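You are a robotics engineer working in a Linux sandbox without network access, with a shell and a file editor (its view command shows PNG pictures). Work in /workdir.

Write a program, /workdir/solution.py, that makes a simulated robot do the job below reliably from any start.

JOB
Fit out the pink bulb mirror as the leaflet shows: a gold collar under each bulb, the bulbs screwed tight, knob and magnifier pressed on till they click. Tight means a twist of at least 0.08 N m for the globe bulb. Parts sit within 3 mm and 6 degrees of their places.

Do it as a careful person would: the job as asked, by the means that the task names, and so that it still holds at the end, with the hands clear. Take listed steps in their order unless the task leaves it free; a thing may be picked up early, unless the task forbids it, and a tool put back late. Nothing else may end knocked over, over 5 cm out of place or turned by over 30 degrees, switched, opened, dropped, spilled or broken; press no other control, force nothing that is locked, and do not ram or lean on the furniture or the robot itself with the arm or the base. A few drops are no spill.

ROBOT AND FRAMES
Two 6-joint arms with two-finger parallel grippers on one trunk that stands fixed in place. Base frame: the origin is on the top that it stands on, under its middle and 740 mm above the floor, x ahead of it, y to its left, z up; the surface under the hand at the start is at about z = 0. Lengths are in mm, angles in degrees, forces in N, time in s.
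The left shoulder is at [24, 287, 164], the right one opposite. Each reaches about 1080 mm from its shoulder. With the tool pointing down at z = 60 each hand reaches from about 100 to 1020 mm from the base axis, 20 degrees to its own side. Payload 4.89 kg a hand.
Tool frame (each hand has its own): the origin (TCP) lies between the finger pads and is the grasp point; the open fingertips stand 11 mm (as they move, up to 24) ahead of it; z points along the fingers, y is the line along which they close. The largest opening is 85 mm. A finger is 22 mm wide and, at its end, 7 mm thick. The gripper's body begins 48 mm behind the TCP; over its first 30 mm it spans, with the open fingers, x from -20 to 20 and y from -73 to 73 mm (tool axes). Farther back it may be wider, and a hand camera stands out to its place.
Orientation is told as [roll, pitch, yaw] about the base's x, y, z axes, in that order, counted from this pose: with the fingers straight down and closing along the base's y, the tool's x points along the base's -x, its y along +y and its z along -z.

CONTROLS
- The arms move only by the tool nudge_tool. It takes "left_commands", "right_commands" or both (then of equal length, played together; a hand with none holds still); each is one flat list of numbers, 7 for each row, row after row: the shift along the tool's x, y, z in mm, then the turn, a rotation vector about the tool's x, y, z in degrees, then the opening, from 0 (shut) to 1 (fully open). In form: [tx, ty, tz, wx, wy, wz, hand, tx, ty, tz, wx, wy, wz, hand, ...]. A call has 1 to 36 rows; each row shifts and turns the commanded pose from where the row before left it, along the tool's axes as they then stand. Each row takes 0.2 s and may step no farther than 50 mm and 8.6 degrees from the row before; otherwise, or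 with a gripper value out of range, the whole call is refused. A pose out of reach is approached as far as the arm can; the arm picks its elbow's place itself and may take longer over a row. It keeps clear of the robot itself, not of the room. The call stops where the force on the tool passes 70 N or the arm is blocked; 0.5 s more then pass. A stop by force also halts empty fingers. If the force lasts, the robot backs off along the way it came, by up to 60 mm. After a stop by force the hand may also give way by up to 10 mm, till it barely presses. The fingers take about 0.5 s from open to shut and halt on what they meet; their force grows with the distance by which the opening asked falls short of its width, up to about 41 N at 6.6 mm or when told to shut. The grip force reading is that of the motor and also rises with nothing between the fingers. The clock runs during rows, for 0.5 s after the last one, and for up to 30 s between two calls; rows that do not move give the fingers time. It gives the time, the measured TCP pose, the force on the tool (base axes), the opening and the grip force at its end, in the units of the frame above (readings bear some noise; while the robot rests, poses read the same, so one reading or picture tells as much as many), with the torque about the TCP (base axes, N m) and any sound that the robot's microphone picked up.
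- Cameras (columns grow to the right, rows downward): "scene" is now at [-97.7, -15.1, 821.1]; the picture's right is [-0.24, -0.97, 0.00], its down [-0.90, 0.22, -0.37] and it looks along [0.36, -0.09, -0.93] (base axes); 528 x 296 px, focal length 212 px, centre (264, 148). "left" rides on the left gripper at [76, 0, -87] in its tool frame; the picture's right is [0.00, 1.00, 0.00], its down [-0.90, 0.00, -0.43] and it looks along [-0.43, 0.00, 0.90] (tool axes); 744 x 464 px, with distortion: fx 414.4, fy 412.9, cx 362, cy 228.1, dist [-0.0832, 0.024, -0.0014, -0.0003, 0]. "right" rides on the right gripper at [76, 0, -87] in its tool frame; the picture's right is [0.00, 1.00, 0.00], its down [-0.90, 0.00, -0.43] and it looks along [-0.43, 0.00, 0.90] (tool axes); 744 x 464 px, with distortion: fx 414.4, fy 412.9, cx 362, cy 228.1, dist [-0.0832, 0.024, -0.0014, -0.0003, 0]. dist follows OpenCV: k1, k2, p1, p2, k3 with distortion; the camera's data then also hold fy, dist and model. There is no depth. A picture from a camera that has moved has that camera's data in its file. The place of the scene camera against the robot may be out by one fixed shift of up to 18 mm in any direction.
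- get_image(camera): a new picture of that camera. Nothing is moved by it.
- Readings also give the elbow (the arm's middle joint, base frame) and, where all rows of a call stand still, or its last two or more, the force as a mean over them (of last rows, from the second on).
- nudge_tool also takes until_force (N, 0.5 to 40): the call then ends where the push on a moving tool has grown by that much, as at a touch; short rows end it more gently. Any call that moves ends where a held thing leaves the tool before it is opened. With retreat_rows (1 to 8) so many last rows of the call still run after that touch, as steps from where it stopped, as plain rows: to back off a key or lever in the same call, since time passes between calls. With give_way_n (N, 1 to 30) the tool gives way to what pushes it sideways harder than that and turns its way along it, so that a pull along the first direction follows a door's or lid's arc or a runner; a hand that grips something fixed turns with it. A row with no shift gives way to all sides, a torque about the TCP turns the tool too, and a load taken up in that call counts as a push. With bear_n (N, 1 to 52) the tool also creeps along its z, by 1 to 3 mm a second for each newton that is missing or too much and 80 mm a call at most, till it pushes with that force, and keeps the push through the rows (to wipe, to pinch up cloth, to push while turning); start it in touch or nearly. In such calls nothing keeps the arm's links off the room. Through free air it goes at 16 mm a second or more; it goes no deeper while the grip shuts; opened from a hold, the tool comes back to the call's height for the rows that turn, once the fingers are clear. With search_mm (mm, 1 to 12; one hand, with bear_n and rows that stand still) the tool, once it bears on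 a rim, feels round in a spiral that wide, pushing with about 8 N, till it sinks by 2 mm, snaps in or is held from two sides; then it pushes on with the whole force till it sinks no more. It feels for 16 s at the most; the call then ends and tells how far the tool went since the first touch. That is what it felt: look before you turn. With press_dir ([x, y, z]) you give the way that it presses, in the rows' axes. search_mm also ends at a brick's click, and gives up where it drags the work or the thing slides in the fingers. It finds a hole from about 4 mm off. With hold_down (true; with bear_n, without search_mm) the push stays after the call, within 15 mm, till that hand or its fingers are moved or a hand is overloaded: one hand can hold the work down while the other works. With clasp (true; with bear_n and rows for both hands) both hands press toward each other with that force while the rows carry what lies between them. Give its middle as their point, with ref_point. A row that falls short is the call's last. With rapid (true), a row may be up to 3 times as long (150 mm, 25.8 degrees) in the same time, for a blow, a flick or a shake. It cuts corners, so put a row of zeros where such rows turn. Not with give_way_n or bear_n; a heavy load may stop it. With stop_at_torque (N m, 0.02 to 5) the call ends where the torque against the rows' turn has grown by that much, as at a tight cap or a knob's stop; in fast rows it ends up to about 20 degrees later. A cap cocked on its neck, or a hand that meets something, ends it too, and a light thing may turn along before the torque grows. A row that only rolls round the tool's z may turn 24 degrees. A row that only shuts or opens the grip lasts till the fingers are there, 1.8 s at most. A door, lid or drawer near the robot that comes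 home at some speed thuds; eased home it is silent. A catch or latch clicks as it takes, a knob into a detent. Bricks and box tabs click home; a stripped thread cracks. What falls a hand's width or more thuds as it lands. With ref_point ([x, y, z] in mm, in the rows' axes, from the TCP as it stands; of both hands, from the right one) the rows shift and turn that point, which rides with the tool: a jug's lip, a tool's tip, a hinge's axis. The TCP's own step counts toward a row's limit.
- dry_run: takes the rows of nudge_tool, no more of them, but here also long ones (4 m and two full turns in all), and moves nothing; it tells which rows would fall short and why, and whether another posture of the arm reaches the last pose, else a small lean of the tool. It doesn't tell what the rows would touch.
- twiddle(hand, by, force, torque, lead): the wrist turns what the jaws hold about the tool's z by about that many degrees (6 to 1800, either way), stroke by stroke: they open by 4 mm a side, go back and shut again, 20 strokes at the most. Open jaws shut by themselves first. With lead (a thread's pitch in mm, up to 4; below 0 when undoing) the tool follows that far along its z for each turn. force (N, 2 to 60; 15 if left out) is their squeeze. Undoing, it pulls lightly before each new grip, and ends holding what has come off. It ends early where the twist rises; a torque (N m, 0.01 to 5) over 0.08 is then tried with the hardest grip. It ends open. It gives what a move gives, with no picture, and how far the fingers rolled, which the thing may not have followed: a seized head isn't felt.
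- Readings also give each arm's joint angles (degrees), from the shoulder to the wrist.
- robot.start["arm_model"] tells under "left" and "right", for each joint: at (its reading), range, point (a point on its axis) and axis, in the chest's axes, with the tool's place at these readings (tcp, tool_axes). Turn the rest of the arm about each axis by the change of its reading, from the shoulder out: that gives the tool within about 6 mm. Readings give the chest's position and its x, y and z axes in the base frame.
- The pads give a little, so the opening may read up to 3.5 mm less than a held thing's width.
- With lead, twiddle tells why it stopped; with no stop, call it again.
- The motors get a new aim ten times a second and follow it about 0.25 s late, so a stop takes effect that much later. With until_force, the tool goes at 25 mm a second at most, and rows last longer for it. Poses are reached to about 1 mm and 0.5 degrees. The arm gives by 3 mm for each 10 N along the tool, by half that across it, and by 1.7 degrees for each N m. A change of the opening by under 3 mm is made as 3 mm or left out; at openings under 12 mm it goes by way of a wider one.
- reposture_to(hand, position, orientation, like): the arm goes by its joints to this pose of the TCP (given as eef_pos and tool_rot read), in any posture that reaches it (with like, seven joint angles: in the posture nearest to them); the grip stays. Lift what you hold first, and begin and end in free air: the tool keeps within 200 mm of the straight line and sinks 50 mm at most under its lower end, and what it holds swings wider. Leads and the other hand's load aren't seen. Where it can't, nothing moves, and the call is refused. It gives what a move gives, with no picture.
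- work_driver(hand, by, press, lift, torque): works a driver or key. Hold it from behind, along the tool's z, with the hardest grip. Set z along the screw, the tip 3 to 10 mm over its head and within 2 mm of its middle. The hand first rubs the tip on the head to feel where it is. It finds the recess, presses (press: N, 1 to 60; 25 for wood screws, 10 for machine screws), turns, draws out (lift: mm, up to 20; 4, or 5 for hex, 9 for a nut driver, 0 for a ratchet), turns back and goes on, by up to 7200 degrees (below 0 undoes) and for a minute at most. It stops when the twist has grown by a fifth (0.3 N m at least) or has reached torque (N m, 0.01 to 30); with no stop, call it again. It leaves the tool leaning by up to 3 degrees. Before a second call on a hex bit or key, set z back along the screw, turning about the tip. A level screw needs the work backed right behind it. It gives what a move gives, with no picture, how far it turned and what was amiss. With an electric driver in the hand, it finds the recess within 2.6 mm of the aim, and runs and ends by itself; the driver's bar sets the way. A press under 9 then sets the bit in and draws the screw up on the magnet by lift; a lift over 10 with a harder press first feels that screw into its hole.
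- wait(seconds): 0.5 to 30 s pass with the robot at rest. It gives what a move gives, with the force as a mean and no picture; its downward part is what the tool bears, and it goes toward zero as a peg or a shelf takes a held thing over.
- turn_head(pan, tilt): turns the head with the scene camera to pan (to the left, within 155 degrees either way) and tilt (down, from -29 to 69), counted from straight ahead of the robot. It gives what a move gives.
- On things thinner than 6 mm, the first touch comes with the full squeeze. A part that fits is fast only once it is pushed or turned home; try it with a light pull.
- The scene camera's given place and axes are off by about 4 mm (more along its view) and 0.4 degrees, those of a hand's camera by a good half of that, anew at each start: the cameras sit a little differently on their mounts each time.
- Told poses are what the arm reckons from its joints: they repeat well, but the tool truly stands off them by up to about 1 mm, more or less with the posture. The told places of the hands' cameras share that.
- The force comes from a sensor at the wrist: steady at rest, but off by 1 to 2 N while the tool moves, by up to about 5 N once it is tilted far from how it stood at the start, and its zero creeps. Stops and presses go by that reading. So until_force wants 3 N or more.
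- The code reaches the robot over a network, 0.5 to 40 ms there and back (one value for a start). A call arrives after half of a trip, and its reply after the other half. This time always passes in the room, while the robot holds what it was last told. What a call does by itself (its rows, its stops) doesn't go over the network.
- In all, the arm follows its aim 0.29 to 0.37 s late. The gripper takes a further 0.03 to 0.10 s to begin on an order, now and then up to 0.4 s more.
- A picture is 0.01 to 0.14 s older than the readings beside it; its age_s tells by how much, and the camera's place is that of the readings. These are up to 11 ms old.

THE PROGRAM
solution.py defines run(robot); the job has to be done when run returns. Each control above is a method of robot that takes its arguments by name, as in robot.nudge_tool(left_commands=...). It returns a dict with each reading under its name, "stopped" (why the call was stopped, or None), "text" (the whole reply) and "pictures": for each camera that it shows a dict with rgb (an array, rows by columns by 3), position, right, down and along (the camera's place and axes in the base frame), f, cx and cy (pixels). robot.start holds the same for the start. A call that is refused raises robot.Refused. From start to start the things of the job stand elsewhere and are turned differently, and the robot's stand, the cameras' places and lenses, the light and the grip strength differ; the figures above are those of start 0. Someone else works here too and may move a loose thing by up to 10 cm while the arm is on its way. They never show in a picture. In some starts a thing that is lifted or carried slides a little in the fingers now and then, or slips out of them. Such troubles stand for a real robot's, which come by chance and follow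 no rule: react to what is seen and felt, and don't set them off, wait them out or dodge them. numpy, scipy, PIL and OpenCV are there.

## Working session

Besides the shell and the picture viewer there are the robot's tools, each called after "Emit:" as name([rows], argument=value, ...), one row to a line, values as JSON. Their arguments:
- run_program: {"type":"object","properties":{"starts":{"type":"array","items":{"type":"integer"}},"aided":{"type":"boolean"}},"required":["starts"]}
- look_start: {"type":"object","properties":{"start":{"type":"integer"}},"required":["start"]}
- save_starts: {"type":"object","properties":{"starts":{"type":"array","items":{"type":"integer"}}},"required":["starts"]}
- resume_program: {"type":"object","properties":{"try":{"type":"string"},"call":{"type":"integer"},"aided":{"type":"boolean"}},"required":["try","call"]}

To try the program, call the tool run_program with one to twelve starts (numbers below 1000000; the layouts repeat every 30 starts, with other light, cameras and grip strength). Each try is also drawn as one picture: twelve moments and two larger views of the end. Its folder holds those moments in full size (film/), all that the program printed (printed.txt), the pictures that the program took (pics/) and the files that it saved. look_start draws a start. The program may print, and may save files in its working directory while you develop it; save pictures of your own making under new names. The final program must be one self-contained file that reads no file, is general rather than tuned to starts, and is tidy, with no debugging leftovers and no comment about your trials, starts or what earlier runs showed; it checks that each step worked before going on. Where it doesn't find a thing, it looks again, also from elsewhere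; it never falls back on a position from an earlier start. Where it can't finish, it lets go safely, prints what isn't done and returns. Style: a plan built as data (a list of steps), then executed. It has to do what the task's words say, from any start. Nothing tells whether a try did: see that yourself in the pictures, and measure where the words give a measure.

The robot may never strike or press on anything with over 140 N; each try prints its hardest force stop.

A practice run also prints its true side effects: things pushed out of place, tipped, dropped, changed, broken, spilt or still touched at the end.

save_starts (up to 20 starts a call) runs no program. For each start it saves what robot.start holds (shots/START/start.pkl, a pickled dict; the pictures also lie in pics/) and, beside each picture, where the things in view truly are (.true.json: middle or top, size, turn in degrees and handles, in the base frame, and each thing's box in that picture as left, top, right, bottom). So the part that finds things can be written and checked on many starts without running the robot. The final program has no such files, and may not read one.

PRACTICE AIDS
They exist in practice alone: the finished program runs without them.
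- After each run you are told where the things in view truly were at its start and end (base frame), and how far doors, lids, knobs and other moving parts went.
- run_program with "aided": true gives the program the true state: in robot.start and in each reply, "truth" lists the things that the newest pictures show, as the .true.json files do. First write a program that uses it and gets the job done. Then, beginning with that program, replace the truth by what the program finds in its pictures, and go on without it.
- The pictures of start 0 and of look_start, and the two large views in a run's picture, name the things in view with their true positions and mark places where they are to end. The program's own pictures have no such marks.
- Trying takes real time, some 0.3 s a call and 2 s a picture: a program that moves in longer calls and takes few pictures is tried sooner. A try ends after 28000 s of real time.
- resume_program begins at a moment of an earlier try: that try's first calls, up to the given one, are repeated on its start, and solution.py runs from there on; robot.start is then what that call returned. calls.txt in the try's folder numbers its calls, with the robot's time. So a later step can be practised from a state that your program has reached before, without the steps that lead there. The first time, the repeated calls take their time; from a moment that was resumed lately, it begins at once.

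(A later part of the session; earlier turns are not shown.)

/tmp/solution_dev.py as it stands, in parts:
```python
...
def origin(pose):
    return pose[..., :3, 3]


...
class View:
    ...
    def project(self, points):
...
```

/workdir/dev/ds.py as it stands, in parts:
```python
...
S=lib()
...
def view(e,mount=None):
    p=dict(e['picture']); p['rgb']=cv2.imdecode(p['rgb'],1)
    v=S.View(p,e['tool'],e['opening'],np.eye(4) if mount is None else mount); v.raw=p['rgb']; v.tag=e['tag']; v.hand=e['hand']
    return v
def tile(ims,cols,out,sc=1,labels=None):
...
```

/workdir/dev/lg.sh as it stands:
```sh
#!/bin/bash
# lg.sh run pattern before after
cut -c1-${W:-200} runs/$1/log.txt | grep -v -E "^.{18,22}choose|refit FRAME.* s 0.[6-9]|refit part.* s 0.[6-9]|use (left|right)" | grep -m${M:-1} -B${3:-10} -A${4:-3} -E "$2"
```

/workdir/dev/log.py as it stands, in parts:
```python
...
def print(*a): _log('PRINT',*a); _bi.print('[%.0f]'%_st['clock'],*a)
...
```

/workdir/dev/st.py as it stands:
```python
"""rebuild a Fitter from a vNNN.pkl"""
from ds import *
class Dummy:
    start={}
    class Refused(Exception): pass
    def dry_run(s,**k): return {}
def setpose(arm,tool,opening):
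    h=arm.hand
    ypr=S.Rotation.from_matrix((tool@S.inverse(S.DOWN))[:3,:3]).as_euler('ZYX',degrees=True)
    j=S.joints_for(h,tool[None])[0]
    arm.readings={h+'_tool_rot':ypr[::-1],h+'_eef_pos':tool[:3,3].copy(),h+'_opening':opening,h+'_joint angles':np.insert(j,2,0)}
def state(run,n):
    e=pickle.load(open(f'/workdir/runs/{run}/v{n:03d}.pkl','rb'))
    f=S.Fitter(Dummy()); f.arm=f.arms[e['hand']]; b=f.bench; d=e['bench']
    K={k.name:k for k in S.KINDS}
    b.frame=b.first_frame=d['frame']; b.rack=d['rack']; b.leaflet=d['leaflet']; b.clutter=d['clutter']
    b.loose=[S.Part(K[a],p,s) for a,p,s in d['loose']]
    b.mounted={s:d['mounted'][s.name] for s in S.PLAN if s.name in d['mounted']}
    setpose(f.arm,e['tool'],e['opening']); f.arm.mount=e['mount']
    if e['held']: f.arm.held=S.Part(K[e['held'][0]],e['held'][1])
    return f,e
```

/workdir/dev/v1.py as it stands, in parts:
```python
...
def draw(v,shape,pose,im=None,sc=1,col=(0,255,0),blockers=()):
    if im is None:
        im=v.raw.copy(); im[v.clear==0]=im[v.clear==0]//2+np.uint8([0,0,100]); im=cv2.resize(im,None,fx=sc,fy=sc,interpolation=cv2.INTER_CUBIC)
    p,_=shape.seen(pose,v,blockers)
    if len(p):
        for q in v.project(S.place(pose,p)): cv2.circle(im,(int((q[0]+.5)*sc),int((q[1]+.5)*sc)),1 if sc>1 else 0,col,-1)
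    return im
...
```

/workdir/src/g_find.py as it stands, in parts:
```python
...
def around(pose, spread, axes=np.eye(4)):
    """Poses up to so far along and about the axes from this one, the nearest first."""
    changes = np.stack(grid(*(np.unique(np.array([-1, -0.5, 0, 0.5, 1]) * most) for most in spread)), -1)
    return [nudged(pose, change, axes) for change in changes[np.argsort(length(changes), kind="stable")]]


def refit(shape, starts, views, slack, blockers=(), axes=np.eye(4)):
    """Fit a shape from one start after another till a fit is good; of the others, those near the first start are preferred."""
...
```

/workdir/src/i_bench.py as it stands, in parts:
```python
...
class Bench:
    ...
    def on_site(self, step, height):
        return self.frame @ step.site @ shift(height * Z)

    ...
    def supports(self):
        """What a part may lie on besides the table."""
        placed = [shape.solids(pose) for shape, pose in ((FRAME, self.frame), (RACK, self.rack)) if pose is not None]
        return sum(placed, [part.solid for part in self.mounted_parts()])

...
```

Emit:
run_program(starts=[25,28,29,30,31,32,33,34,35,36,37,38], aided=true)

```text
start 25: the program ran to its end; ended at 1192 s after 503 calls; force stops 0; side effects: none; picture: runs/020_start25/film.png
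truly, at the start (base frame, mm): mirror frame middle [300.0, 40.0, 26.0], turned 2.0 degrees; bulb collar middle [311.0, 317.0, 7.0], turned 62.0 degrees; bulb collar middle [231.0, 350.0, 7.0], turned 169.0 degrees; bulb collar middle [168.0, 244.0, 7.0], turned 168.0 degrees; bulb collar middle [373.0, 230.0, 7.0], turned 109.0 degrees; globe bulb middle [457.0, -261.0, 17.0], turned -107.0 degrees; globe bulb middle [373.0, -284.0, 17.0], turned 55.0 degrees; globe bulb middle [-2.0, -148.0, 17.0], turned -96.0 degrees; globe bulb middle [363.0, -170.0, 46.0], turned -90.0 degrees; globe bulb middle [220.0, -258.0, 17.0], turned 173.0 degrees; dimmer knob middle [102.0, 249.0, 10.0], turned -159.0 degrees; round magnifier middle [455.0, 340.0, 7.0], turned 26.0 degrees; mirror leaflet middle [580.0, 47.0, 133.0], turned -90.0 degrees; bulb rack middle [305.0, -170.0, 15.0], turned -90.0 degrees
truly, at the end (base frame, mm): mirror frame middle [299.0, 41.0, 26.0], turned 3.0 degrees; bulb collar middle [415.0, 107.0, 35.0], turned 5.0 degrees; bulb collar middle [184.0, -9.0, 35.0], turned 86.0 degrees; bulb collar middle [420.0, 1.0, 35.0], turned 141.0 degrees; bulb collar middle [179.0, 95.0, 35.0], turned 125.0 degrees; bulb collar middle [295.0, 143.0, 35.0], turned 82.0 degrees; globe bulb middle [419.0, 1.0, 68.0], turned -75.0 degrees; globe bulb middle [415.0, 106.0, 68.0], turned -89.0 degrees; globe bulb middle [184.0, -10.0, 68.0], turned -131.0 degrees; globe bulb middle [295.0, 143.0, 68.0], turned -39.0 degrees; globe bulb middle [179.0, 95.0, 68.0], turned -77.0 degrees; dimmer knob middle [366.0, -60.0, 41.0], turned 124.0 degrees; round magnifier middle [249.0, -64.0, 38.0], turned -11.0 degrees; bulb rack middle [305.0, -170.0, 15.0], turned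 -90.0 degrees; mirror leaflet middle [580.0, 47.0, 133.0], turned -90.0 degrees
truly, parts that move: returns carton left bottom flap turns from 90 (shut) to 0 (open) degrees: 0 at the start, 0 to 0 on the way, 0 at the end; returns carton front bottom flap turns from 90 (shut) to 0 (open) degrees: 0 at the start, 0 to 0 on the way, 0 at the end
[195] collar 3: the left hand ended 0 mm off its way (stopped in row 2 (left hand): the held thing left the tool; the commanded pose is now the measured one)
[1192] The mirror is fitted out.

start 28: the program ran to its end; ended at 2199 s after 1136 calls; force stops 0; side effects: none; picture: runs/020_start28/film.png
truly, at the start (base frame, mm): mirror frame middle [330.0, -75.0, 26.0], turned -90.0 degrees; bulb collar middle [338.0, 147.0, 7.0], turned -11.0 degrees; bulb collar middle [449.0, 205.0, 7.0], turned -46.0 degrees; bulb collar middle [506.0, 337.0, 7.0], turned 176.0 degrees; bulb collar middle [328.0, 241.0, 7.0], turned -180.0 degrees; bulb collar middle [569.0, 182.0, 7.0], turned 9.0 degrees; globe bulb middle [124.0, -123.0, 17.0], turned 127.0 degrees; globe bulb middle [381.0, -436.0, 17.0], turned 24.0 degrees; globe bulb middle [205.0, -430.0, 17.0], turned 37.0 degrees; globe bulb middle [28.0, -163.0, 17.0], turned 96.0 degrees; globe bulb middle [627.0, -376.0, 17.0], turned -79.0 degrees; dimmer knob middle [499.0, 57.0, 10.0], turned -98.0 degrees; round magnifier middle [458.0, 129.0, 7.0], turned 9.0 degrees; mirror leaflet middle [634.0, -85.0, 133.0], turned -90.0 degrees; grommet cover middle [417.0, 375.0, 7.0], turned -90.0 degrees; bulb rack middle [355.0, -320.0, 15.0], turned -90.0 degrees
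truly, at the end (base frame, mm): mirror frame middle [327.0, -69.0, 26.0], turned -88.0 degrees; bulb collar middle [391.0, -184.0, 35.0], turned -81.0 degrees; bulb collar middle [382.0, 51.0, 35.0], turned -73.0 degrees; bulb collar middle [428.0, -65.0, 35.0], turned 127.0 degrees; bulb collar middle [286.0, -189.0, 35.0], turned -178.0 degrees; bulb collar middle [277.0, 47.0, 35.0], turned -9.0 degrees; globe bulb middle [429.0, -65.0, 68.0], turned -160.0 degrees; globe bulb middle [382.0, 51.0, 68.0], turned -90.0 degrees; globe bulb middle [199.0, 238.0, 17.0], turned -150.0 degrees; globe bulb middle [391.0, -185.0, 68.0], turned -172.0 degrees; globe bulb middle [411.0, 228.0, 17.0], turned 92.0 degrees; dimmer knob middle [225.0, -135.0, 41.0], turned -116.0 degrees; round magnifier middle [223.0, -18.0, 38.0], turned -28.0 degrees; bulb rack middle [355.0, -320.0, 15.0], turned -90.0 degrees; mirror leaflet middle [634.0, -85.0, 133.0], turned -90.0 degrees
[539] bulb 2: the left hand finds no clear way
[852] bulb 3: the bulb isn't seen on its site
[1101] bulb 3: the frame isn't seen where it was
[1276] bulb 3: the bulb can't be held so that it goes onto its site
[1479] bulb 3: the bulb can't be held so that it goes onto its site
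[1691] bulb 3: the right hand ended 1 mm off its way (stopped in row 26 (right hand): the held thing left the tool; the commanded pose is now the measured one)
[1878] bulb 3: the bulb can't be held so that it goes onto its site
[2030] bulb 3: the bulb can't be held so that it goes onto its site
[2189] bulb 3: the bulb can't be held so that it goes onto its site
[2193] bulb 3: given up
[2199] Not done: bulb 3, bulb 4, bulb 5

start 29: the program ran to its end; ended at 1260 s after 551 calls; force stops 0; side effects: none; picture: runs/020_start29/film.png
truly, at the start (base frame, mm): mirror frame middle [320.0, -55.0, 26.0], turned -89.0 degrees; bulb collar middle [473.0, 242.0, 7.0], turned -83.0 degrees; bulb collar middle [297.0, 252.0, 7.0], turned -123.0 degrees; bulb collar middle [104.0, 254.0, 7.0], turned -79.0 degrees; bulb collar middle [385.0, 243.0, 7.0], turned 136.0 degrees; bulb collar middle [357.0, 150.0, 7.0], turned -76.0 degrees; globe bulb middle [57.0, -241.0, 17.0], turned 171.0 degrees; globe bulb middle [255.0, -252.0, 17.0], turned -162.0 degrees; globe bulb middle [412.0, -458.0, 17.0], turned -74.0 degrees; globe bulb middle [410.0, -265.0, 28.0], turned -162.0 degrees; dimmer knob middle [136.0, 142.0, 10.0], turned 137.0 degrees; round magnifier middle [573.0, 223.0, 7.0], turned -11.0 degrees; mirror leaflet middle [607.0, -54.0, 133.0], turned -85.0 degrees; bulb rack middle [355.0, -320.0, 15.0], turned -90.0 degrees; grommet cover middle [417.0, 375.0, 7.0], turned -90.0 degrees
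truly, at the end (base frame, mm): mirror frame middle [319.0, -56.0, 26.0], turned -89.0 degrees; bulb collar middle [276.0, -174.0, 35.0], turned -142.0 degrees; bulb collar middle [377.0, 63.0, 35.0], turned -122.0 degrees; bulb collar middle [272.0, 62.0, 35.0], turned -88.0 degrees; bulb collar middle [380.0, -172.0, 35.0], turned 107.0 degrees; bulb collar middle [420.0, -54.0, 35.0], turned -75.0 degrees; globe bulb middle [272.0, 62.0, 68.0], turned -103.0 degrees; globe bulb middle [380.0, -173.0, 68.0], turned -178.0 degrees; globe bulb middle [377.0, 63.0, 68.0], turned -148.0 degrees; globe bulb middle [421.0, -54.0, 68.0], turned -63.0 degrees; globe bulb middle [275.0, -174.0, 68.0], turned 86.0 degrees; dimmer knob middle [215.0, -119.0, 41.0], turned 157.0 degrees; round magnifier middle [216.0, -2.0, 38.0], turned -61.0 degrees; bulb rack middle [355.0, -320.0, 15.0], turned -90.0 degrees; mirror leaflet middle [607.0, -54.0, 133.0], turned -85.0 degrees
[285] collar 5: the collar didn't go onto its site: the hand ended 26.2 mm over its goal
[873] bulb 4: the left hand finds no clear way
[1260] The mirror is fitted out.

start 30: the program ran to its end; ended at 1197 s after 524 calls; force stops 0; side effects: none; picture: runs/020_start30/film.png
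truly, at the start (base frame, mm): mirror frame middle [280.0, -25.0, 26.0], turned -90.0 degrees; bulb collar middle [247.0, 295.0, 7.0], turned -74.0 degrees; bulb collar middle [133.0, 314.0, 7.0], turned 39.0 degrees; bulb collar middle [497.0, 220.0, 7.0], turned 104.0 degrees; bulb collar middle [87.0, 147.0, 7.0], turned -29.0 degrees; bulb collar middle [243.0, 187.0, 7.0], turned -36.0 degrees; globe bulb middle [227.0, -411.0, 17.0], turned -13.0 degrees; globe bulb middle [87.0, -187.0, 17.0], turned 41.0 degrees; globe bulb middle [267.0, -320.0, 17.0], turned -162.0 degrees; globe bulb middle [324.0, -225.0, 17.0], turned -35.0 degrees; globe bulb middle [322.0, -399.0, 17.0], turned 40.0 degrees; dimmer knob middle [330.0, 266.0, 10.0], turned 37.0 degrees; round magnifier middle [399.0, 226.0, 7.0], turned -79.0 degrees; mirror leaflet middle [562.0, -48.0, 133.0], turned -90.0 degrees; bulb rack middle [305.0, -270.0, 15.0], turned -90.0 degrees; grommet cover middle [367.0, 425.0, 7.0], turned -90.0 degrees
truly, at the end (base frame, mm): mirror frame middle [280.0, -26.0, 26.0], turned -90.0 degrees; bulb collar middle [339.0, -145.0, 35.0], turned -95.0 degrees; bulb collar middle [236.0, 92.0, 35.0], turned 39.0 degrees; bulb collar middle [382.0, -27.0, 35.0], turned 83.0 degrees; bulb collar middle [234.0, -144.0, 35.0], turned -59.0 degrees; bulb collar middle [341.0, 91.0, 35.0], turned -66.0 degrees; globe bulb middle [236.0, 92.0, 68.0], turned -84.0 degrees; globe bulb middle [382.0, -27.0, 68.0], turned -171.0 degrees; globe bulb middle [341.0, 91.0, 68.0], turned -78.0 degrees; globe bulb middle [234.0, -144.0, 68.0], turned -75.0 degrees; globe bulb middle [339.0, -145.0, 68.0], turned -90.0 degrees; dimmer knob middle [176.0, -88.0,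 41.0], turned -14.0 degrees; round magnifier middle [178.0, 29.0, 38.0], turned -99.0 degrees; bulb rack middle [305.0, -270.0, 15.0], turned -90.0 degrees; mirror leaflet middle [562.0, -48.0, 133.0], turned -90.0 degrees
[1197] The mirror is fitted out.

start 31: the program ran to its end; ended at 1122 s after 477 calls; force stops 0; side effects: none; picture: runs/020_start31/film.png
truly, at the start (base frame, mm): mirror frame middle [310.0, -13.0, 26.0], turned -88.0 degrees; bulb collar middle [353.0, 199.0, 7.0], turned 116.0 degrees; bulb collar middle [168.0, 208.0, 7.0], turned 67.0 degrees; bulb collar middle [277.0, 245.0, 7.0], turned -95.0 degrees; bulb collar middle [349.0, 302.0, 7.0], turned -87.0 degrees; bulb collar middle [40.0, 236.0, 7.0], turned -130.0 degrees; globe bulb middle [250.0, -392.0, 17.0], turned 160.0 degrees; globe bulb middle [117.0, -268.0, 17.0], turned -84.0 degrees; globe bulb middle [279.0, -224.0, 17.0], turned 14.0 degrees; globe bulb middle [122.0, -63.0, 17.0], turned 99.0 degrees; globe bulb middle [355.0, -372.0, 17.0], turned -84.0 degrees; dimmer knob middle [442.0, 179.0, 10.0], turned -158.0 degrees; round magnifier middle [497.0, 305.0, 7.0], turned -168.0 degrees; mirror leaflet middle [580.0, -6.0, 133.0], turned -90.0 degrees; grommet cover middle [367.0, 425.0, 7.0], turned -90.0 degrees; bulb rack middle [305.0, -270.0, 15.0], turned -90.0 degrees
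truly, at the end (base frame, mm): mirror frame middle [308.0, -13.0, 26.0], turned -87.0 degrees; bulb collar middle [362.0, 107.0, 35.0], turned 120.0 degrees; bulb collar middle [268.0, -133.0, 35.0], turned 40.0 degrees; bulb collar middle [373.0, -129.0, 35.0], turned -121.0 degrees; bulb collar middle [410.0, -8.0, 35.0], turned -94.0 degrees; bulb collar middle [257.0, 103.0, 35.0], turned -146.0 degrees; globe bulb middle [268.0, -133.0, 68.0], turned -84.0 degrees; globe bulb middle [410.0, -8.0, 68.0], turned -83.0 degrees; globe bulb middle [258.0, 103.0, 68.0], turned -75.0 degrees; globe bulb middle [373.0, -128.0, 68.0], turned 165.0 degrees; globe bulb middle [363.0, 108.0, 68.0], turned -173.0 degrees; dimmer knob middle [207.0, -79.0, 41.0], turned 154.0 degrees; round magnifier middle [203.0, 38.0, 38.0], turned 165.0 degrees; bulb rack middle [305.0, -270.0, 15.0], turned -90.0 degrees; mirror leaflet middle [580.0, -6.0, 133.0], turned -90.0 degrees
[1122] The mirror is fitted out.

start 32: the program ran to its end; ended at 1200 s after 495 calls; force stops 0; side effects: none; picture: runs/020_start32/film.png
truly, at the start (base frame, mm): mirror frame middle [369.0, -91.0, 26.0], turned -92.0 degrees; bulb collar middle [242.0, 215.0, 7.0], turned 77.0 degrees; bulb collar middle [338.0, 138.0, 7.0], turned -166.0 degrees; bulb collar middle [381.0, 262.0, 7.0], turned -176.0 degrees; bulb collar middle [230.0, 115.0, 7.0], turned 162.0 degrees; bulb collar middle [450.0, 287.0, 7.0], turned -66.0 degrees; globe bulb middle [204.0, -456.0, 17.0], turned -132.0 degrees; globe bulb middle [71.0, -144.0, 17.0], turned 172.0 degrees; globe bulb middle [244.0, -375.0, 17.0], turned -25.0 degrees; globe bulb middle [407.0, -425.0, 17.0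], turned -33.0 degrees; globe bulb middle [505.0, -385.0, 17.0], turned -101.0 degrees; dimmer knob middle [423.0, 150.0, 10.0], turned 142.0 degrees; round magnifier middle [588.0, 196.0, 7.0], turned 60.0 degrees; mirror leaflet middle [624.0, -75.0, 133.0], turned -90.0 degrees; bulb rack middle [355.0, -320.0, 15.0], turned -90.0 degrees; grommet cover middle [417.0, 375.0, 7.0], turned -90.0 degrees
truly, at the end (base frame, mm): mirror frame middle [368.0, -91.0, 26.0], turned -92.0 degrees; bulb collar middle [327.0, 29.0, 35.0], turned 71.0 degrees; bulb collar middle [433.0, 25.0, 35.0], turned -158.0 degrees; bulb collar middle [424.0, -211.0, 35.0], turned -159.0 degrees; bulb collar middle [319.0, -207.0, 35.0], turned 172.0 degrees; bulb collar middle [470.0, -94.0, 35.0], turned -38.0 degrees; globe bulb middle [433.0, 25.0, 68.0], turned -50.0 degrees; globe bulb middle [470.0, -94.0, 68.0], turned -132.0 degrees; globe bulb middle [424.0, -211.0, 68.0], turned 125.0 degrees; globe bulb middle [319.0, -207.0, 68.0], turned -41.0 degrees; globe bulb middle [328.0, 29.0, 68.0], turned 70.0 degrees; dimmer knob middle [262.0, -149.0, 41.0], turned 110.0 degrees; round magnifier middle [268.0, -32.0, 38.0], turned 19.0 degrees; bulb rack middle [355.0, -320.0, 15.0], turned -90.0 degrees; mirror leaflet middle [624.0, -75.0, 133.0], turned -90.0 degrees
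[275] collar 5: the collar isn't seen where it was
[1200] The mirror is fitted out.

start 33: the program ran to its end; ended at 1130 s after 451 calls; force stops 0; side effects: none; picture: runs/020_start33/film.png
truly, at the start (base frame, mm): mirror frame middle [304.0, 49.0, 26.0], turned -90.0 degrees; bulb collar middle [58.0, 263.0, 7.0], turned 35.0 degrees; bulb collar middle [482.0, 336.0, 7.0], turned 73.0 degrees; bulb collar middle [257.0, 291.0, 7.0], turned -44.0 degrees; bulb collar middle [351.0, 323.0, 7.0], turned -7.0 degrees; globe bulb middle [548.0, -227.0, 17.0], turned 37.0 degrees; globe bulb middle [292.0, -262.0, 17.0], turned -63.0 degrees; globe bulb middle [83.0, -253.0, 17.0], turned 151.0 degrees; globe bulb middle [120.0, 72.0, 17.0], turned 71.0 degrees; globe bulb middle [398.0, -231.0, 17.0], turned 152.0 degrees; dimmer knob middle [371.0, 414.0, 10.0], turned -54.0 degrees; round magnifier middle [254.0, 392.0, 7.0], turned -171.0 degrees; mirror leaflet middle [574.0, 75.0, 133.0], turned -90.0 degrees; grommet cover middle [367.0, 525.0, 7.0], turned -90.0 degrees; bulb rack middle [305.0, -170.0, 15.0], turned -90.0 degrees; pin block middle [252.0, 610.0, 10.0], turned -90.0 degrees
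truly, at the end (base frame, mm): mirror frame middle [301.0, 50.0, 26.0], turned -90.0 degrees; bulb collar middle [256.0, 167.0, 35.0], turned 25.0 degrees; bulb collar middle [257.0, -69.0, 35.0], turned -152.0 degrees; bulb collar middle [403.0, 50.0, 35.0], turned 43.0 degrees; bulb collar middle [361.0, 168.0, 35.0], turned -64.0 degrees; bulb collar middle [362.0, -68.0, 35.0], turned -16.0 degrees; globe bulb middle [362.0, -68.0, 68.0], turned -33.0 degrees; globe bulb middle [361.0, 168.0, 68.0], turned 10.0 degrees; globe bulb middle [403.0, 51.0, 68.0], turned -72.0 degrees; globe bulb middle [256.0, 168.0, 68.0], turned 70.0 degrees; globe bulb middle [257.0, -68.0, 68.0], turned -83.0 degrees; dimmer knob middle [197.0, -12.0, 41.0], turned -94.0 degrees; round magnifier middle [199.0, 105.0, 38.0], turned -141.0 degrees; mirror leaflet middle [574.0, 75.0, 133.0], turned -90.0 degrees
[1130] The mirror is fitted out.

start 34: the program ran to its end; ended at 1665 s after 770 calls; force stops 3, the hardest at 103 N; side effects: none; picture: runs/020_start34/film.png
truly, at the start (base frame, mm): mirror frame middle [280.0, -25.0, 26.0], turned -90.0 degrees; bulb collar middle [42.0, 206.0, 7.0], turned -114.0 degrees; bulb collar middle [124.0, 227.0, 7.0], turned 48.0 degrees; bulb collar middle [231.0, 316.0, 7.0], turned -92.0 degrees; bulb collar middle [231.0, 191.0, 7.0], turned -51.0 degrees; bulb collar middle [396.0, 196.0, 7.0], turned 169.0 degrees; globe bulb middle [109.0, -260.0, 17.0], turned -154.0 degrees; globe bulb middle [510.0, -343.0, 17.0], turned -47.0 degrees; globe bulb middle [94.0, -79.0, 17.0], turned -31.0 degrees; globe bulb middle [285.0, -370.0, 17.0], turned -166.0 degrees; globe bulb middle [178.0,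 -367.0, 17.0], turned 49.0 degrees; dimmer knob middle [455.0, 283.0, 10.0], turned 102.0 degrees; round magnifier middle [319.0, 192.0, 7.0], turned 175.0 degrees; mirror leaflet middle [557.0, -1.0, 133.0], turned -88.0 degrees; bulb rack middle [305.0, -270.0, 15.0], turned -90.0 degrees
truly, at the end (base frame, mm): mirror frame middle [303.0, -23.0, 26.0], turned -84.0 degrees; bulb collar middle [269.0, -145.0, 35.0], turned -127.0 degrees; bulb collar middle [247.0, 90.0, 35.0], turned 54.0 degrees; bulb collar middle [373.0, -135.0, 35.0], turned 124.0 degrees; bulb collar middle [351.0, 100.0, 35.0], turned -76.0 degrees; bulb collar middle [404.0, -13.0, 35.0], turned 134.0 degrees; globe bulb middle [374.0, -134.0, 68.0], turned 118.0 degrees; globe bulb middle [405.0, -13.0, 68.0], turned -64.0 degrees; globe bulb middle [270.0, -145.0, 69.0], turned -130.0 degrees; globe bulb middle [351.0, 100.0, 68.0], turned -76.0 degrees; globe bulb middle [276.0, 222.0, 17.0], turned -43.0 degrees; dimmer knob middle [206.0, -95.0, 41.0], turned 57.0 degrees; round magnifier middle [196.0, 22.0, 38.0], turned 167.0 degrees; mirror leaflet middle [557.0, -1.0, 133.0], turned -88.0 degrees; grommet cover middle [367.0, 425.0, 7.0], turned -90.0 degrees; cable grommet middle [387.0, 505.0, 10.0], turned -90.0 degrees
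[189] collar 3: the collar isn't seen where it was
[1015] bulb 4: the bulb isn't seen on its site
[1149] bulb 4: the bulb didn't go onto its site: the hand ended 14.5 mm over its goal
[1292] bulb 4: the right hand ended 9 mm off its way (stopped in row 23 (right hand): the held thing left the tool; the commanded pose is now the measured one)
[1423] bulb 4: the right hand ended 1 mm off its way (stopped in row 19 (right hand): the held thing left the tool; the commanded pose is now the measured one)
[1538] bulb 4: the right hand ended 17 mm off its way (stopped in row 2 (right hand): the force on the tool passed its limit at 80 N (the readings are from after the stop); the commanded pose is now the measured one)
[1545] bulb 4: the right hand ended 18 mm off its way (stopped in row 2 (right hand): the force on the tool passed its limit at 103 N (the readings are from after the stop); the commanded pose is now the measured one)
[1559] bulb 4: the right hand ended 278 mm off its way (stopped in row 6 (right hand): the force on the tool passed its limit at 73 N (the readings are from after the stop); the commanded pose is now the measured one)
[1647] bulb 4: the frame isn't seen where it was
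[1650] bulb 4: given up
[1665] Not done: bulb 4, bulb 5

start 35: the program ran to its end; ended at 1216 s after 484 calls; force stops 0; side effects: none; picture: runs/020_start35/film.png
truly, at the start (base frame, mm): mirror frame middle [250.0, -93.0, 26.0], turned 104.0 degrees; bulb collar middle [167.0, 148.0, 7.0], turned 28.0 degrees; bulb collar middle [404.0, 259.0, 7.0], turned -88.0 degrees; bulb collar middle [195.0, 253.0, 7.0], turned -143.0 degrees; bulb collar middle [457.0, 187.0, 7.0], turned 146.0 degrees; bulb collar middle [467.0, 98.0, 7.0], turned -111.0 degrees; globe bulb middle [276.0, -385.0, 17.0], turned -38.0 degrees; globe bulb middle [436.0, -386.0, 18.0], turned 33.0 degrees; globe bulb middle [463.0, -141.0, 17.0], turned -88.0 degrees; globe bulb middle [328.0, -481.0, 17.0], turned -43.0 degrees; dimmer knob middle [306.0, 165.0, 10.0], turned 110.0 degrees; round magnifier middle [541.0, 269.0, 7.0], turned -10.0 degrees; grommet cover middle [417.0, 375.0, 7.0], turned -90.0 degrees; bulb rack middle [355.0, -320.0, 15.0], turned -90.0 degrees; mirror leaflet middle [624.0, -80.0, 133.0], turned -92.0 degrees; cable grommet middle [437.0, 455.0, 10.0], turned -90.0 degrees
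truly, at the end (base frame, mm): mirror frame middle [248.0, -93.0, 26.0], turned 104.0 degrees; bulb collar middle [319.0, -197.0, 35.0], turned 53.0 degrees; bulb collar middle [218.0, -221.0, 35.0], turned -134.0 degrees; bulb collar middle [264.0, 32.0, 35.0], turned -169.0 degrees; bulb collar middle [149.0, -117.0, 35.0], turned 91.0 degrees; bulb collar middle [162.0, 8.0, 35.0], turned -138.0 degrees; globe bulb middle [320.0, -197.0, 68.0], turned -13.0 degrees; globe bulb middle [264.0, 33.0, 68.0], turned 174.0 degrees; globe bulb middle [217.0, -221.0, 68.0], turned 18.0 degrees; globe bulb middle [162.0, 8.0, 68.0], turned -112.0 degrees; globe bulb middle [149.0, -117.0, 68.0], turned 112.0 degrees; dimmer knob middle [334.0, -8.0, 41.0], turned 94.0 degrees; round magnifier middle [360.0, -122.0, 38.0], turned -36.0 degrees; bulb rack middle [355.0, -320.0, 15.0], turned -90.0 degrees; mirror leaflet middle [624.0, -80.0, 133.0], turned -92.0 degrees
[229] collar 4: the collar isn't seen where it was
[1216] The mirror is fitted out.

start 36: the program ran to its end; ended at 1094 s after 460 calls; force stops 0; side effects: none; picture: runs/020_start36/film.png
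truly, at the start (base frame, mm): mirror frame middle [367.0, 28.0, 26.0], turned -90.0 degrees; bulb collar middle [56.0, 254.0, 7.0], turned 118.0 degrees; bulb collar middle [180.0, 289.0, 7.0], turned -63.0 degrees; bulb collar middle [409.0, 319.0, 7.0], turned 161.0 degrees; bulb collar middle [121.0, 173.0, 7.0], turned -137.0 degrees; bulb collar middle [323.0, 331.0, 7.0], turned 20.0 degrees; globe bulb middle [366.0, -304.0, 17.0], turned -142.0 degrees; globe bulb middle [244.0, -173.0, 17.0], turned 13.0 degrees; globe bulb middle [586.0, -300.0, 17.0], turned -72.0 degrees; globe bulb middle [73.0, -251.0, 17.0], turned -180.0 degrees; globe bulb middle [258.0, -321.0, 17.0], turned -39.0 degrees; dimmer knob middle [455.0, 229.0, 10.0], turned 124.0 degrees; round magnifier middle [393.0, 225.0, 7.0], turned -90.0 degrees; mirror leaflet middle [630.0, 123.0, 133.0], turned -90.0 degrees; grommet cover middle [417.0, 475.0, 7.0], turned -90.0 degrees; bulb rack middle [355.0, -220.0, 15.0], turned -90.0 degrees
truly, at the end (base frame, mm): mirror frame middle [365.0, 29.0, 26.0], turned -89.0 degrees; bulb collar middle [319.0, 146.0, 35.0], turned 132.0 degrees; bulb collar middle [423.0, 147.0, 35.0], turned -133.0 degrees; bulb collar middle [467.0, 30.0, 35.0], turned 123.0 degrees; bulb collar middle [321.0, -90.0, 35.0], turned -34.0 degrees; bulb collar middle [426.0, -89.0, 35.0], turned -81.0 degrees; globe bulb middle [423.0, 147.0, 68.0], turned 48.0 degrees; globe bulb middle [318.0, 146.0, 68.0], turned -77.0 degrees; globe bulb middle [426.0, -89.0, 68.0], turned -65.0 degrees; globe bulb middle [467.0, 30.0, 68.0], turned -78.0 degrees; globe bulb middle [321.0, -90.0, 68.0], turned 42.0 degrees; dimmer knob middle [261.0, -35.0,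 41.0], turned 105.0 degrees; round magnifier middle [262.0, 82.0, 38.0], turned -119.0 degrees; mirror leaflet middle [630.0, 123.0, 133.0], turned -90.0 degrees; grommet cover middle [417.0, 475.0, 7.0], turned -90.0 degrees
[179] collar 3: the collar isn't seen where it was
[1094] The mirror is fitted out.

start 37: the program ran to its end; ended at 1185 s after 499 calls; force stops 0; side effects: none; picture: runs/020_start37/film.png
truly, at the start (base frame, mm): mirror frame middle [335.0, 19.0, 26.0], turned -89.0 degrees; bulb collar middle [221.0, 381.0, 7.0], turned -70.0 degrees; bulb collar middle [399.0, 358.0, 7.0], turned -23.0 degrees; bulb collar middle [104.0, 209.0, 7.0], turned 78.0 degrees; bulb collar middle [353.0, 250.0, 7.0], turned -147.0 degrees; bulb collar middle [182.0, 268.0, 7.0], turned 91.0 degrees; globe bulb middle [111.0, -140.0, 17.0], turned 179.0 degrees; globe bulb middle [394.0, -362.0, 17.0], turned -10.0 degrees; globe bulb middle [406.0, -172.0, 17.0], turned 88.0 degrees; globe bulb middle [501.0, -324.0, 17.0], turned -140.0 degrees; globe bulb middle [332.0, -294.0, 17.0], turned -150.0 degrees; dimmer knob middle [292.0, 396.0, 10.0], turned 98.0 degrees; round magnifier middle [449.0, 252.0, 7.0], turned -175.0 degrees; mirror leaflet middle [619.0, -1.0, 133.0], turned -89.0 degrees; bulb rack middle [355.0, -220.0, 15.0], turned -90.0 degrees; grommet cover middle [417.0, 475.0, 7.0], turned -90.0 degrees
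truly, at the end (base frame, mm): mirror frame middle [334.0, 20.0, 26.0], turned -88.0 degrees; bulb collar middle [286.0, 136.0, 35.0], turned -6.0 degrees; bulb collar middle [436.0, 23.0, 35.0], turned -102.0 degrees; bulb collar middle [391.0, 139.0, 35.0], turned 107.0 degrees; bulb collar middle [397.0, -96.0, 35.0], turned 134.0 degrees; bulb collar middle [292.0, -100.0, 35.0], turned 53.0 degrees; globe bulb middle [436.0, 22.0, 68.0], turned -169.0 degrees; globe bulb middle [391.0, 139.0, 68.0], turned -9.0 degrees; globe bulb middle [286.0, 136.0, 68.0], turned -176.0 degrees; globe bulb middle [292.0, -100.0, 68.0], turned -21.0 degrees; globe bulb middle [397.0, -97.0, 68.0], turned -89.0 degrees; dimmer knob middle [232.0, -45.0, 41.0], turned 32.0 degrees; round magnifier middle [230.0, 72.0, 38.0], turned 157.0 degrees; bulb rack middle [355.0, -220.0, 15.0], turned -90.0 degrees; mirror leaflet middle [619.0, -1.0, 133.0], turned -89.0 degrees
[106] collar 1: the collar isn't seen where it was
[1185] The mirror is fitted out.

start 38: the program ran to its end; ended at 2120 s after 924 calls; force stops 0; side effects: vm bulb3 is still touched; picture: runs/020_start38/film.png
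truly, at the start (base frame, mm): mirror frame middle [223.0, 2.0, 26.0], turned 175.0 degrees; bulb collar middle [235.0, 388.0, 7.0], turned 98.0 degrees; bulb collar middle [578.0, 346.0, 7.0], turned 136.0 degrees; bulb collar middle [73.0, 197.0, 7.0], turned -177.0 degrees; bulb collar middle [400.0, 201.0, 7.0], turned -62.0 degrees; bulb collar middle [173.0, 228.0, 7.0], turned -140.0 degrees; globe bulb middle [109.0, -230.0, 17.0], turned 25.0 degrees; globe bulb middle [303.0, -355.0, 17.0], turned -138.0 degrees; globe bulb middle [198.0, -358.0, 17.0], turned -128.0 degrees; globe bulb middle [344.0, -278.0, 17.0], turned 175.0 degrees; globe bulb middle [461.0, -324.0, 17.0], turned -145.0 degrees; dimmer knob middle [427.0, 386.0, 10.0], turned -105.0 degrees; round magnifier middle [465.0, 295.0, 7.0], turned -104.0 degrees; mirror leaflet middle [574.0, 25.0, 133.0], turned -90.0 degrees; bulb rack middle [305.0, -220.0, 15.0], turned -90.0 degrees
truly, at the end (base frame, mm): mirror frame middle [235.0, 3.0, 26.0], turned 174.0 degrees; bulb collar middle [356.0, 36.0, 35.0], turned 162.0 degrees; bulb collar middle [112.0, -45.0, 35.0], turned 91.0 degrees; bulb collar middle [122.0, 59.0, 35.0], turned -133.0 degrees; bulb collar middle [225.0, -99.0, 35.0], turned -115.0 degrees; bulb collar middle [347.0, -68.0, 35.0], turned 175.0 degrees; globe bulb middle [347.0, -68.0, 68.0], turned 6.0 degrees; globe bulb middle [112.0, -45.0, 68.0], turned 112.0 degrees; globe bulb middle [225.0, -99.0, 68.0], turned -89.0 degrees; globe bulb middle [71.0, 3.0, 48.0], turned 174.0 degrees; globe bulb middle [122.0, 59.0, 68.0], turned 8.0 degrees; dimmer knob middle [184.0, 113.0, 41.0], turned 170.0 degrees; round magnifier middle [300.0, 99.0, 38.0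], turned -138.0 degrees; mirror leaflet middle [574.0, 25.0, 133.0], turned -90.0 degrees; nylon roller middle [302.0, 440.0, 4.0], turned -90.0 degrees; grommet cover middle [367.0, 475.0, 7.0], turned -90.0 degrees
[610] bulb 2: the bulb isn't seen on its site
[710] bulb 2: the left hand ended 15 mm off its way (no stop)
[823] bulb 2: the right hand ended 14 mm off its way (no stop)
[1012] bulb 2: the bulb can't be held so that it goes onto its site
[1480] bulb 5: no bulb is found that there is room to take
[1499] bulb 5: no bulb is found that there is room to take
[1689] bulb 5: no bulb is found that there is room to take
[1841] bulb 5: no bulb is found that there is room to take
[1929] bulb 5: no bulb is found that there is room to take
[1949] bulb 5: no bulb is found that there is room to take
[2086] bulb 5: no bulb is found that there is room to take
[2109] bulb 5: no bulb is found that there is room to take
[2116] bulb 5: given up
[2120] Not done: bulb 5
```

```bash
cd /workdir; for r in 020_start28 020_start34 020_start38; do echo "=== $r"; W=230 dev/lg.sh $r "isn't seen on its site" 22 6; done
```

```text
=== 020_start28
[ 327  584.2 p63] confirm bulb 2 v63 99.5
[ 327  584.2 p63]  -> confirm  h 93.2 err [ 0.7  0.4 -0.3] tilt 0/0 cpu 0.1
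[ 332  593.3 p63]    nudge_tool left {'until_force': 5} [390.5, -192.6, 100.6] F [0.1, -0.1, 1.2] op 60.8  
[ 333  669.6 p63]    twiddle left {'by': 1500, 'force': 15, 'torque': 0.2, 'lead': 2.8} [389.2, -193.5, 95.8] F [0.1, -0.2, 0.7] op 64.8 the twist at the wrist rose to the torque asked fo {'fingers rolled': 1061.0, 'strokes': 8}
[ 338  674.5 p64] confirm bulb 2 v64 87.5
[ 338  674.5 p64]  -> confirm  h 85.6 err [-0.4  0.4  1.1] tilt 0/0 cpu 0.1
[ 342  693.5 p64] calibrate
[ 360  717.8 p70]  -> calibrate  [ 1.4 -2.8 -0.5] [ 0.1 -0.1  0.2] cpu 2.8
[ 360  717.8 p70] inspect bulb@[ 372. -449.   22.]/0.82
[ 366  727.4 p72]  -> inspect bulb@[ 370. -448.   23.]/0.84 err [-1.9  0.5  0.5] tilt 72/72 cpu 1.1
[ 366  727.4 p72] take bulb@[ 370. -448.   23.]/0.84 (by_the_globe 7 4)
[ 372  739.8 p73]    nudge_tool right {'until_force': 5} [368.1, -454.4, 30.8] F [-0.2, -0.4, 0.9] op 59.1  
[ 374  742.9 p73]  -> take  op 44.8 axis [-5.9  0.  -8.1] cpu 0.5
[ 374  742.9 p73] set_on bulb 3
[ 377  751.2 p74]    held [ 0.3  2.  12. ] moved [0.  1.8 1.6] 0.5 deg s 0.75 err [-1.7 -0.1 -0.3] tilt 0/0
[ 380  756.8 p74]    nudge_tool right {'until_force': 5} [389.3, 35.7, 103.1] F [0.1, 0.3, 0.1] op 44.8 stopped in row 12 (right hand): the force on the t 
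[ 386  763.7 p75] confirm bulb 3 v75 99.5
[ 386  763.7 p75]  -> confirm  h 93.9 err [-1.6  0.1  0.4] tilt 0/0 cpu 0.1
[ 391  772.8 p75]    nudge_tool right {'until_force': 5} [389.0, 41.9, 102.7] F [0.4, -0.3, 0.8] op 60.8  
[ 392  847.1 p75]    twiddle right {'by': 1500, 'force': 15, 'torque': 0.2, 'lead': 2.8} [389.0, 42.0, 96.9] F [0.5, -0.4, 0.1] op 64.8 the twist at the wrist rose to the torque asked fo {'fingers rolled': 1051.0, 'strokes': 8}
[ 397  852.0 p76] confirm bulb 3 v76 87.5
[ 397  852.0 p76]      refit part [-0.5  0.9 -7.5] s 0.53 n 29
[ 397  852.0 p76] PRINT bulb 3: the bulb isn't seen on its site
[ 397  852.0 p76] back_off
[ 398  853.3 p76]  -> back_off False  cpu 0.0
[ 398  853.3 p76] survey
[ 420  881.9 p83]  -> survey  (bulb@[226. -21.  42.]/0.81 bulb@[ 630. -361.   24.]/0.81 bulb@[ 198. -444.   25.]/0.72) rack [ 353.2 -320.2    0. ] leaflet [537.9 -86.    0. ] cpu 21.5
[ 420  881.9 p83] inspect bulb@[ 630. -361.   24.]/0.81
[ 426  915.0 p85]  -> inspect bulb@[ 631. -361.   23.]/0.80 err [-2.3  0.6  0.5] tilt 72/72 cpu 0.9
=== 020_start34
[ 388  780.7 p77]    held [ 1.6 -0.1 10.4] moved [1.6 0.3 0. ] 1.0 deg s 0.75 err [-0.1 -1.2  0.5] tilt 1/1
[ 392  787.1 p77]    nudge_tool right {'until_force': 5} [340.7, 85.9, 103.5] F [0.2, 0.8, 3.2] op 44.4 stopped in row 12 (right hand): the force on the t 
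[ 398  794.0 p78] confirm bulb 3 v78 99.5
[ 398  794.0 p78]  -> confirm  h 93.7 err [ 0.6 -1.   0.2] tilt 0/0 cpu 0.1
[ 401  801.0 p78]    nudge_tool right {'until_force': 5} [340.9, 90.7, 102.0] F [0.6, -0.6, 1.4] op 61.2  
[ 402  877.1 p78]    twiddle right {'by': 1500, 'force': 15, 'torque': 0.2, 'lead': 2.8} [340.7, 91.7, 95.7] F [-0.6, 0.2, 0.1] op 64.1 the twist at the wrist rose to the torque asked fo {'fingers rolled': 1055.0, 'strokes': 8}
[ 407  881.9 p79] confirm bulb 3 v79 87.5
[ 407  881.9 p79]  -> confirm  h 85.1 err [ 0.7 -1.1  0.6] tilt 0/0 cpu 0.1
[ 407  881.9 p79] inspect bulb@[ 77. -79.  22.]/0.79
[ 413  891.2 p81]  -> inspect bulb@[ 77. -80.  23.]/0.83 err [-1.  -0.7  0.6] tilt 72/72 cpu 1.2
[ 413  891.2 p81] take bulb@[ 77. -80.  23.]/0.83 (by_the_globe 7 4)
[ 420  904.4 p82]    nudge_tool right {'until_force': 5} [71.8, -83.9, 36.7] F [1.0, 1.2, 0.7] op 59.3  
[ 422  907.5 p82]  -> take  op 43.9 axis [-6.4  4.6 -6.1] cpu 0.3
[ 422  907.5 p82] set_on bulb 4
[ 425  913.3 p83]    held [ 0.1  0.5 16.7] moved [-0.7  0.1  1. ] 0.8 deg s 0.80 err [ 0.4 -0.6  0.2] tilt 1/0
[ 428  918.6 p83]    nudge_tool right {'until_force': 5} [235.1, -131.0, 103.9] F [-2.4, -3.3, 0.6] op 43.9 stopped in row 12 (right hand): the force on the t 
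[ 434  926.6 p84] confirm bulb 4 v84 99.5
[ 434  926.6 p84]  -> confirm  h 93.6 err [-1.2 -0.3  0.1] tilt 0/0 cpu 0.0
[ 438  934.6 p84]    nudge_tool right {'until_force': 5} [232.4, -144.6, 101.0] F [0.3, 0.1, 1.0] op 61.2  
[ 439 1010.2 p84]    twiddle right {'by': 1500, 'force': 15, 'torque': 0.2, 'lead': 2.8} [232.5, -143.8, 94.9] F [0.6, 0.1, 0.3] op 64.1 the twist at the wrist rose to the torque asked fo {'fingers rolled': 1083.0, 'strokes': 8}
[ 444 1015.0 p85] confirm bulb 4 v85 87.5
[ 444 1015.0 p85]      refit part [ 1.3 -1.  -7.3] s 0.54 n 30
[ 444 1015.0 p85] PRINT bulb 4: the bulb isn't seen on its site
[ 444 1015.0 p85] back_off
[ 445 1016.3 p85]  -> back_off False  cpu 0.0
[ 445 1016.3 p85] survey
[ 467 1047.7 p92]  -> survey  (bulb@[ 189. -380.   22.]/0.83 bulb@[ 233. -144.   86.]/0.79 bulb@[177.  31.  45.]/0.61 magnifier@[388. 507.  12.]/0.43) rack [ 305.2 -270.8    0. ] leaflet [462.8  -5.5   0. ] cpu 22.6
[ 467 1047.7 p92] inspect bulb@[ 233. -144.   86.]/0.79
[ 473 1078.2 p94]  -> inspect  GONE cpu 1.9
=== 020_start38
[ 270  438.6 p55] take bulb@[ 212. -355.   23.]/0.88 (by_the_globe 7 4)
[ 276  452.1 p56]    nudge_tool left {'until_force': 5} [218.2, -352.6, 30.9] F [0.4, 0.7, 1.2] op 59.3  
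[ 278  455.4 p56]  -> take  op 44.1 axis [-5.8 -0.  -8.1] cpu 0.4
[ 278  455.4 p56] set_on bulb 1
[ 281  460.7 p57]    held [-0.1 -0.9 11. ] moved [-0.1 -1.   0.5] 6.2 deg s 0.79 err [ 0.4 -1.3  0.7] tilt 6/6
[ 285  467.3 p57]    nudge_tool left {'until_force': 5} [234.8, -113.7, 102.8] F [0.2, -1.5, 0.9] op 43.7 stopped in row 12 (left hand): the force on the to 
[ 291  474.4 p58] confirm bulb 1 v58 99.5
[ 291  474.4 p58]  -> confirm  h 93.5 err [ 1.  -0.9  0. ] tilt 0/0 cpu 0.1
[ 294  481.4 p58]    nudge_tool left {'until_force': 5} [236.2, -108.1, 101.5] F [0.2, -0.2, 0.2] op 61.2  
[ 295  559.3 p58]    twiddle left {'by': 1500, 'force': 15, 'torque': 0.2, 'lead': 2.8} [234.5, -107.3, 94.6] F [-0.1, -0.1, -0.3] op 65.1 the twist at the wrist rose to the torque asked fo {'fingers rolled': 1070.0, 'strokes': 8}
[ 300  564.3 p59] confirm bulb 1 v59 87.5
[ 300  564.3 p59]  -> confirm  h 85.9 err [ 1.4 -2.   1.4] tilt 0/0 cpu 1.6
[ 300  564.3 p59] inspect bulb@[ 358. -290.   22.]/0.85
[ 306  573.3 p61]  -> inspect bulb@[ 357. -290.   22.]/0.87 err [ 0.2 -2.1  0.2] tilt 72/72 cpu 1.1
[ 306  573.3 p61] take bulb@[ 357. -290.   22.]/0.87 (by_the_globe 7 4)
[ 312  584.8 p62]    nudge_tool left {'until_force': 5} [357.9, -293.2, 30.8] F [-0.4, -1.5, 0.6] op 59.3  
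[ 314  588.1 p62]  -> take  op 44.9 axis [-6.3  4.6 -6.2] cpu 0.3
[ 314  588.1 p62] set_on bulb 2
[ 317  593.8 p63]    held [ 1.1 -0.5 10. ] moved [ 0.8 -0.6  0.7] 1.3 deg s 0.74 err [ 0.3 -1.1  1. ] tilt 1/2
[ 320  601.2 p63]    nudge_tool left {'until_force': 5} [121.5, -66.0, 101.5] F [-1.4, -1.6, 0.9] op 44.5 stopped in row 12 (left hand): the force on the to 
[ 326  609.9 p64] confirm bulb 2 v64 99.5
[ 326  609.9 p64]      refit part [ 0.8 -0.2  0.9] s 0.52 n 28
[ 326  609.9 p64] PRINT bulb 2: the bulb isn't seen on its site
[ 326  609.9 p64] back_off
[ 329  613.9 p64]  -> back_off False  cpu 0.0
[ 329  613.9 p64] survey
[ 350  641.7 p71]  -> survey  (bulb@[ 318. -354.   21.]/0.84 bulb@[ 477. -325.   22.]/0.84 bulb@[  93. -230.   22.]/0.75 bulb@[303.  93.  44.]/0.59 bulb@[ 362. -124.   28.]/0.46 bulb@[493.  -8.  23.]/0.53 magnifier@[391. 558.  12.
[ 350  641.7 p71] inspect bulb@[ 318. -354.   21.]/0.84
[ 356  672.8 p73]  -> inspect bulb@[ 318. -354.   22.]/0.87 err [-0.4 -1.2  0.3] tilt 72/72 cpu 1.0
```

```bash
cd /workdir/dev; cat ds.py; cat v1.py; cat tile.py
```

```text
import pickle,glob,cv2,numpy as np,sys
sys.path.insert(0,'/workdir')
np.set_printoptions(precision=2,suppress=True,linewidth=200)
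def lib():
    import types
    m=types.ModuleType('sol'); sys.modules['sol']=m
    for f in sorted(glob.glob('/workdir/src/*.py')): exec(compile(open(f).read(),f,'exec'),m.__dict__)
    return m
S=lib()
def path(s): return sorted(glob.glob(f'/workdir/runs/*_start{s}/data.pkl'))[-1]
STARTS=[0,3,5,10,11,12,13,18,21,22,23,27,28,29]
def load(s):
    d=pickle.load(open(path(s),'rb'))
    return d
def view(e,mount=None):
    p=dict(e['picture']); p['rgb']=cv2.imdecode(p['rgb'],1)
    v=S.View(p,e['tool'],e['opening'],np.eye(4) if mount is None else mount); v.raw=p['rgb']; v.tag=e['tag']; v.hand=e['hand']
    return v
def tile(ims,cols,out,sc=1,labels=None):
    ims=[np.ascontiguousarray(np.clip(i,0,255).astype(np.uint8)) for i in ims]
    ims=[cv2.cvtColor(i,cv2.COLOR_GRAY2RGB) if i.ndim==2 else i for i in ims]
    if sc!=1: ims=[cv2.resize(i,None,fx=sc,fy=sc,interpolation=cv2.INTER_CUBIC if sc>1 else cv2.INTER_AREA) for i in ims]
    if labels:
        for i,l in zip(ims,labels): cv2.putText(i,str(l),(3,13),0,0.45,(0,255,255),1)
    H=max(i.shape[0] for i in ims);W=max(i.shape[1] for i in ims)
    ims=[cv2.copyMakeBorder(i,0,H-i.shape[0],0,W-i.shape[1],0) for i in ims]
    while len(ims)%cols: ims.append(ims[0]*0)
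    cv2.imwrite(out,np.vstack([np.hstack(ims[i:i+cols]) for i in range(0,len(ims),cols)])[:,:,::-1])
from ds import *
import time
def truth_pose(d,name):
    t=[t for t in d['truth'] if t['name']==name][0]
    return S.shift([*t['centre'][:2],0])@S.turn(S.Z,t['yaw'])
def draw(v,shape,pose,im=None,sc=1,col=(0,255,0),blockers=()):
    if im is None:
        im=v.raw.copy(); im[v.clear==0]=im[v.clear==0]//2+np.uint8([0,0,100]); im=cv2.resize(im,None,fx=sc,fy=sc,interpolation=cv2.INTER_CUBIC)
    p,_=shape.seen(pose,v,blockers)
    if len(p):
        for q in v.project(S.place(pose,p)): cv2.circle(im,(int((q[0]+.5)*sc),int((q[1]+.5)*sc)),1 if sc>1 else 0,col,-1)
    return im
if __name__=='__main__':
  mounts={}
  for s in STARTS:
    d=load(s); F=truth_pose(d,'mirror frame')
    for h in('right','left'):
        vs=[view(e) for e in d['data'] if e['hand']==h and e['tag'] in('frame','survey0')]
        t=time.time()
        f=S.fit(S.FRAME,F,vs,(5,5,0,0,0,3),(10,8,6,4,3,2,1.5,1.5),mount_slack=(5,5,5,.5,.5,.5))
        m=S.inverse(vs[0].told)@vs[0].camera; mounts[s,h]=m
        print(s,h,S.origin(f.pose)[:2]-S.origin(F)[:2],'%.2f'%S.turn_vector(S.inverse(F)@f.pose)[2],'sup %.2f'%f.support,S.origin(m),S.turn_vector(m),'%.1fs'%(time.time()-t))
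        mounts[s,h,'frame']=f.pose
        if s==0 and h=='left': tile([draw(v,S.FRAME,f.pose,sc=2) for v in vs[1:3]],1,'view/a.png')
  pickle.dump(mounts,open('dev/mounts.pkl','wb'))
import sys,cv2,numpy as np
# tile.py out cols scale [rot] files...
out,cols,sc=sys.argv[1],int(sys.argv[2]),float(sys.argv[3]); fs=sys.argv[4:]
rot=fs[0]=='rot'
if rot: fs=fs[1:]
ims=[]
for f in fs:
    im=cv2.imread(f)
    if rot: im=im[::-1,::-1]
    im=cv2.resize(im,None,fx=sc,fy=sc,interpolation=cv2.INTER_CUBIC if sc>1 else cv2.INTER_AREA)
    cv2.putText(im,f.split('/')[-1][:-4],(4,16),0,0.5,(0,255,255),1); ims.append(im)
H=max(i.shape[0] for i in ims);W=max(i.shape[1] for i in ims)
ims=[cv2.copyMakeBorder(i,0,H-i.shape[0],0,W-i.shape[1],0) for i in ims]
while len(ims)%cols: ims.append(ims[0]*0)
cv2.imwrite(out,np.vstack([np.hstack(ims[i:i+cols]) for i in range(0,len(ims),cols)]))
```

```bash
cd /workdir/dev; cat > g1.py <<'P'
from st import *
from v1 import draw
ims=[]
for run,n,name in (('020_start28',76,'bulb 3'),('020_start34',85,'bulb 4'),('020_start38',64,'bulb 2'),('020_start38',59,'bulb 1')):
    f,e=state(run,n); v=view(e,e['mount']); b=f.bench
    st=[s for s in S.PLAN if s.name==name][0]
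    h=b.mounted.pop(st)
    r=S.refit(S.GLOBE_SHAPE,S.around(b.on_site(st,h),(0,0,10,0,0,0)),[v],(1,1,4,0,0,0),b.supports())
    print(r.support,r.points,S.origin(r.pose))
    im=draw(v,S.GLOBE_SHAPE,r.pose,sc=3,blockers=b.supports())
    c=(v.project(S.origin(r.pose))*3).astype(int)
    im=cv2.copyMakeBorder(im,300,300,300,300,0)[c[1]:c[1]+600,c[0]:c[0]+600]
    raw=cv2.copyMakeBorder(cv2.resize(v.raw,None,fx=3,fy=3,interpolation=cv2.INTER_CUBIC),300,300,300,300,0)[c[1]:c[1]+600,c[0]:c[0]+600]
    ims+=[raw,im]
tile(ims,4,'/workdir/view/a.png',0.7)
P
OMP_NUM_THREADS=1 python3 g1.py
```

```text
0.5307784615350759 29.72359384596425 [388.02  42.95  86.64]
0.6417606602101882 35.93859697177054 [ 232.89 -144.61   85.12]
0.581092848554306 31.96010667048683 [120.63 -59.49  93.65]
0.9505339171432065 53.22989936001956 [ 235.17 -108.53   86.05]
```

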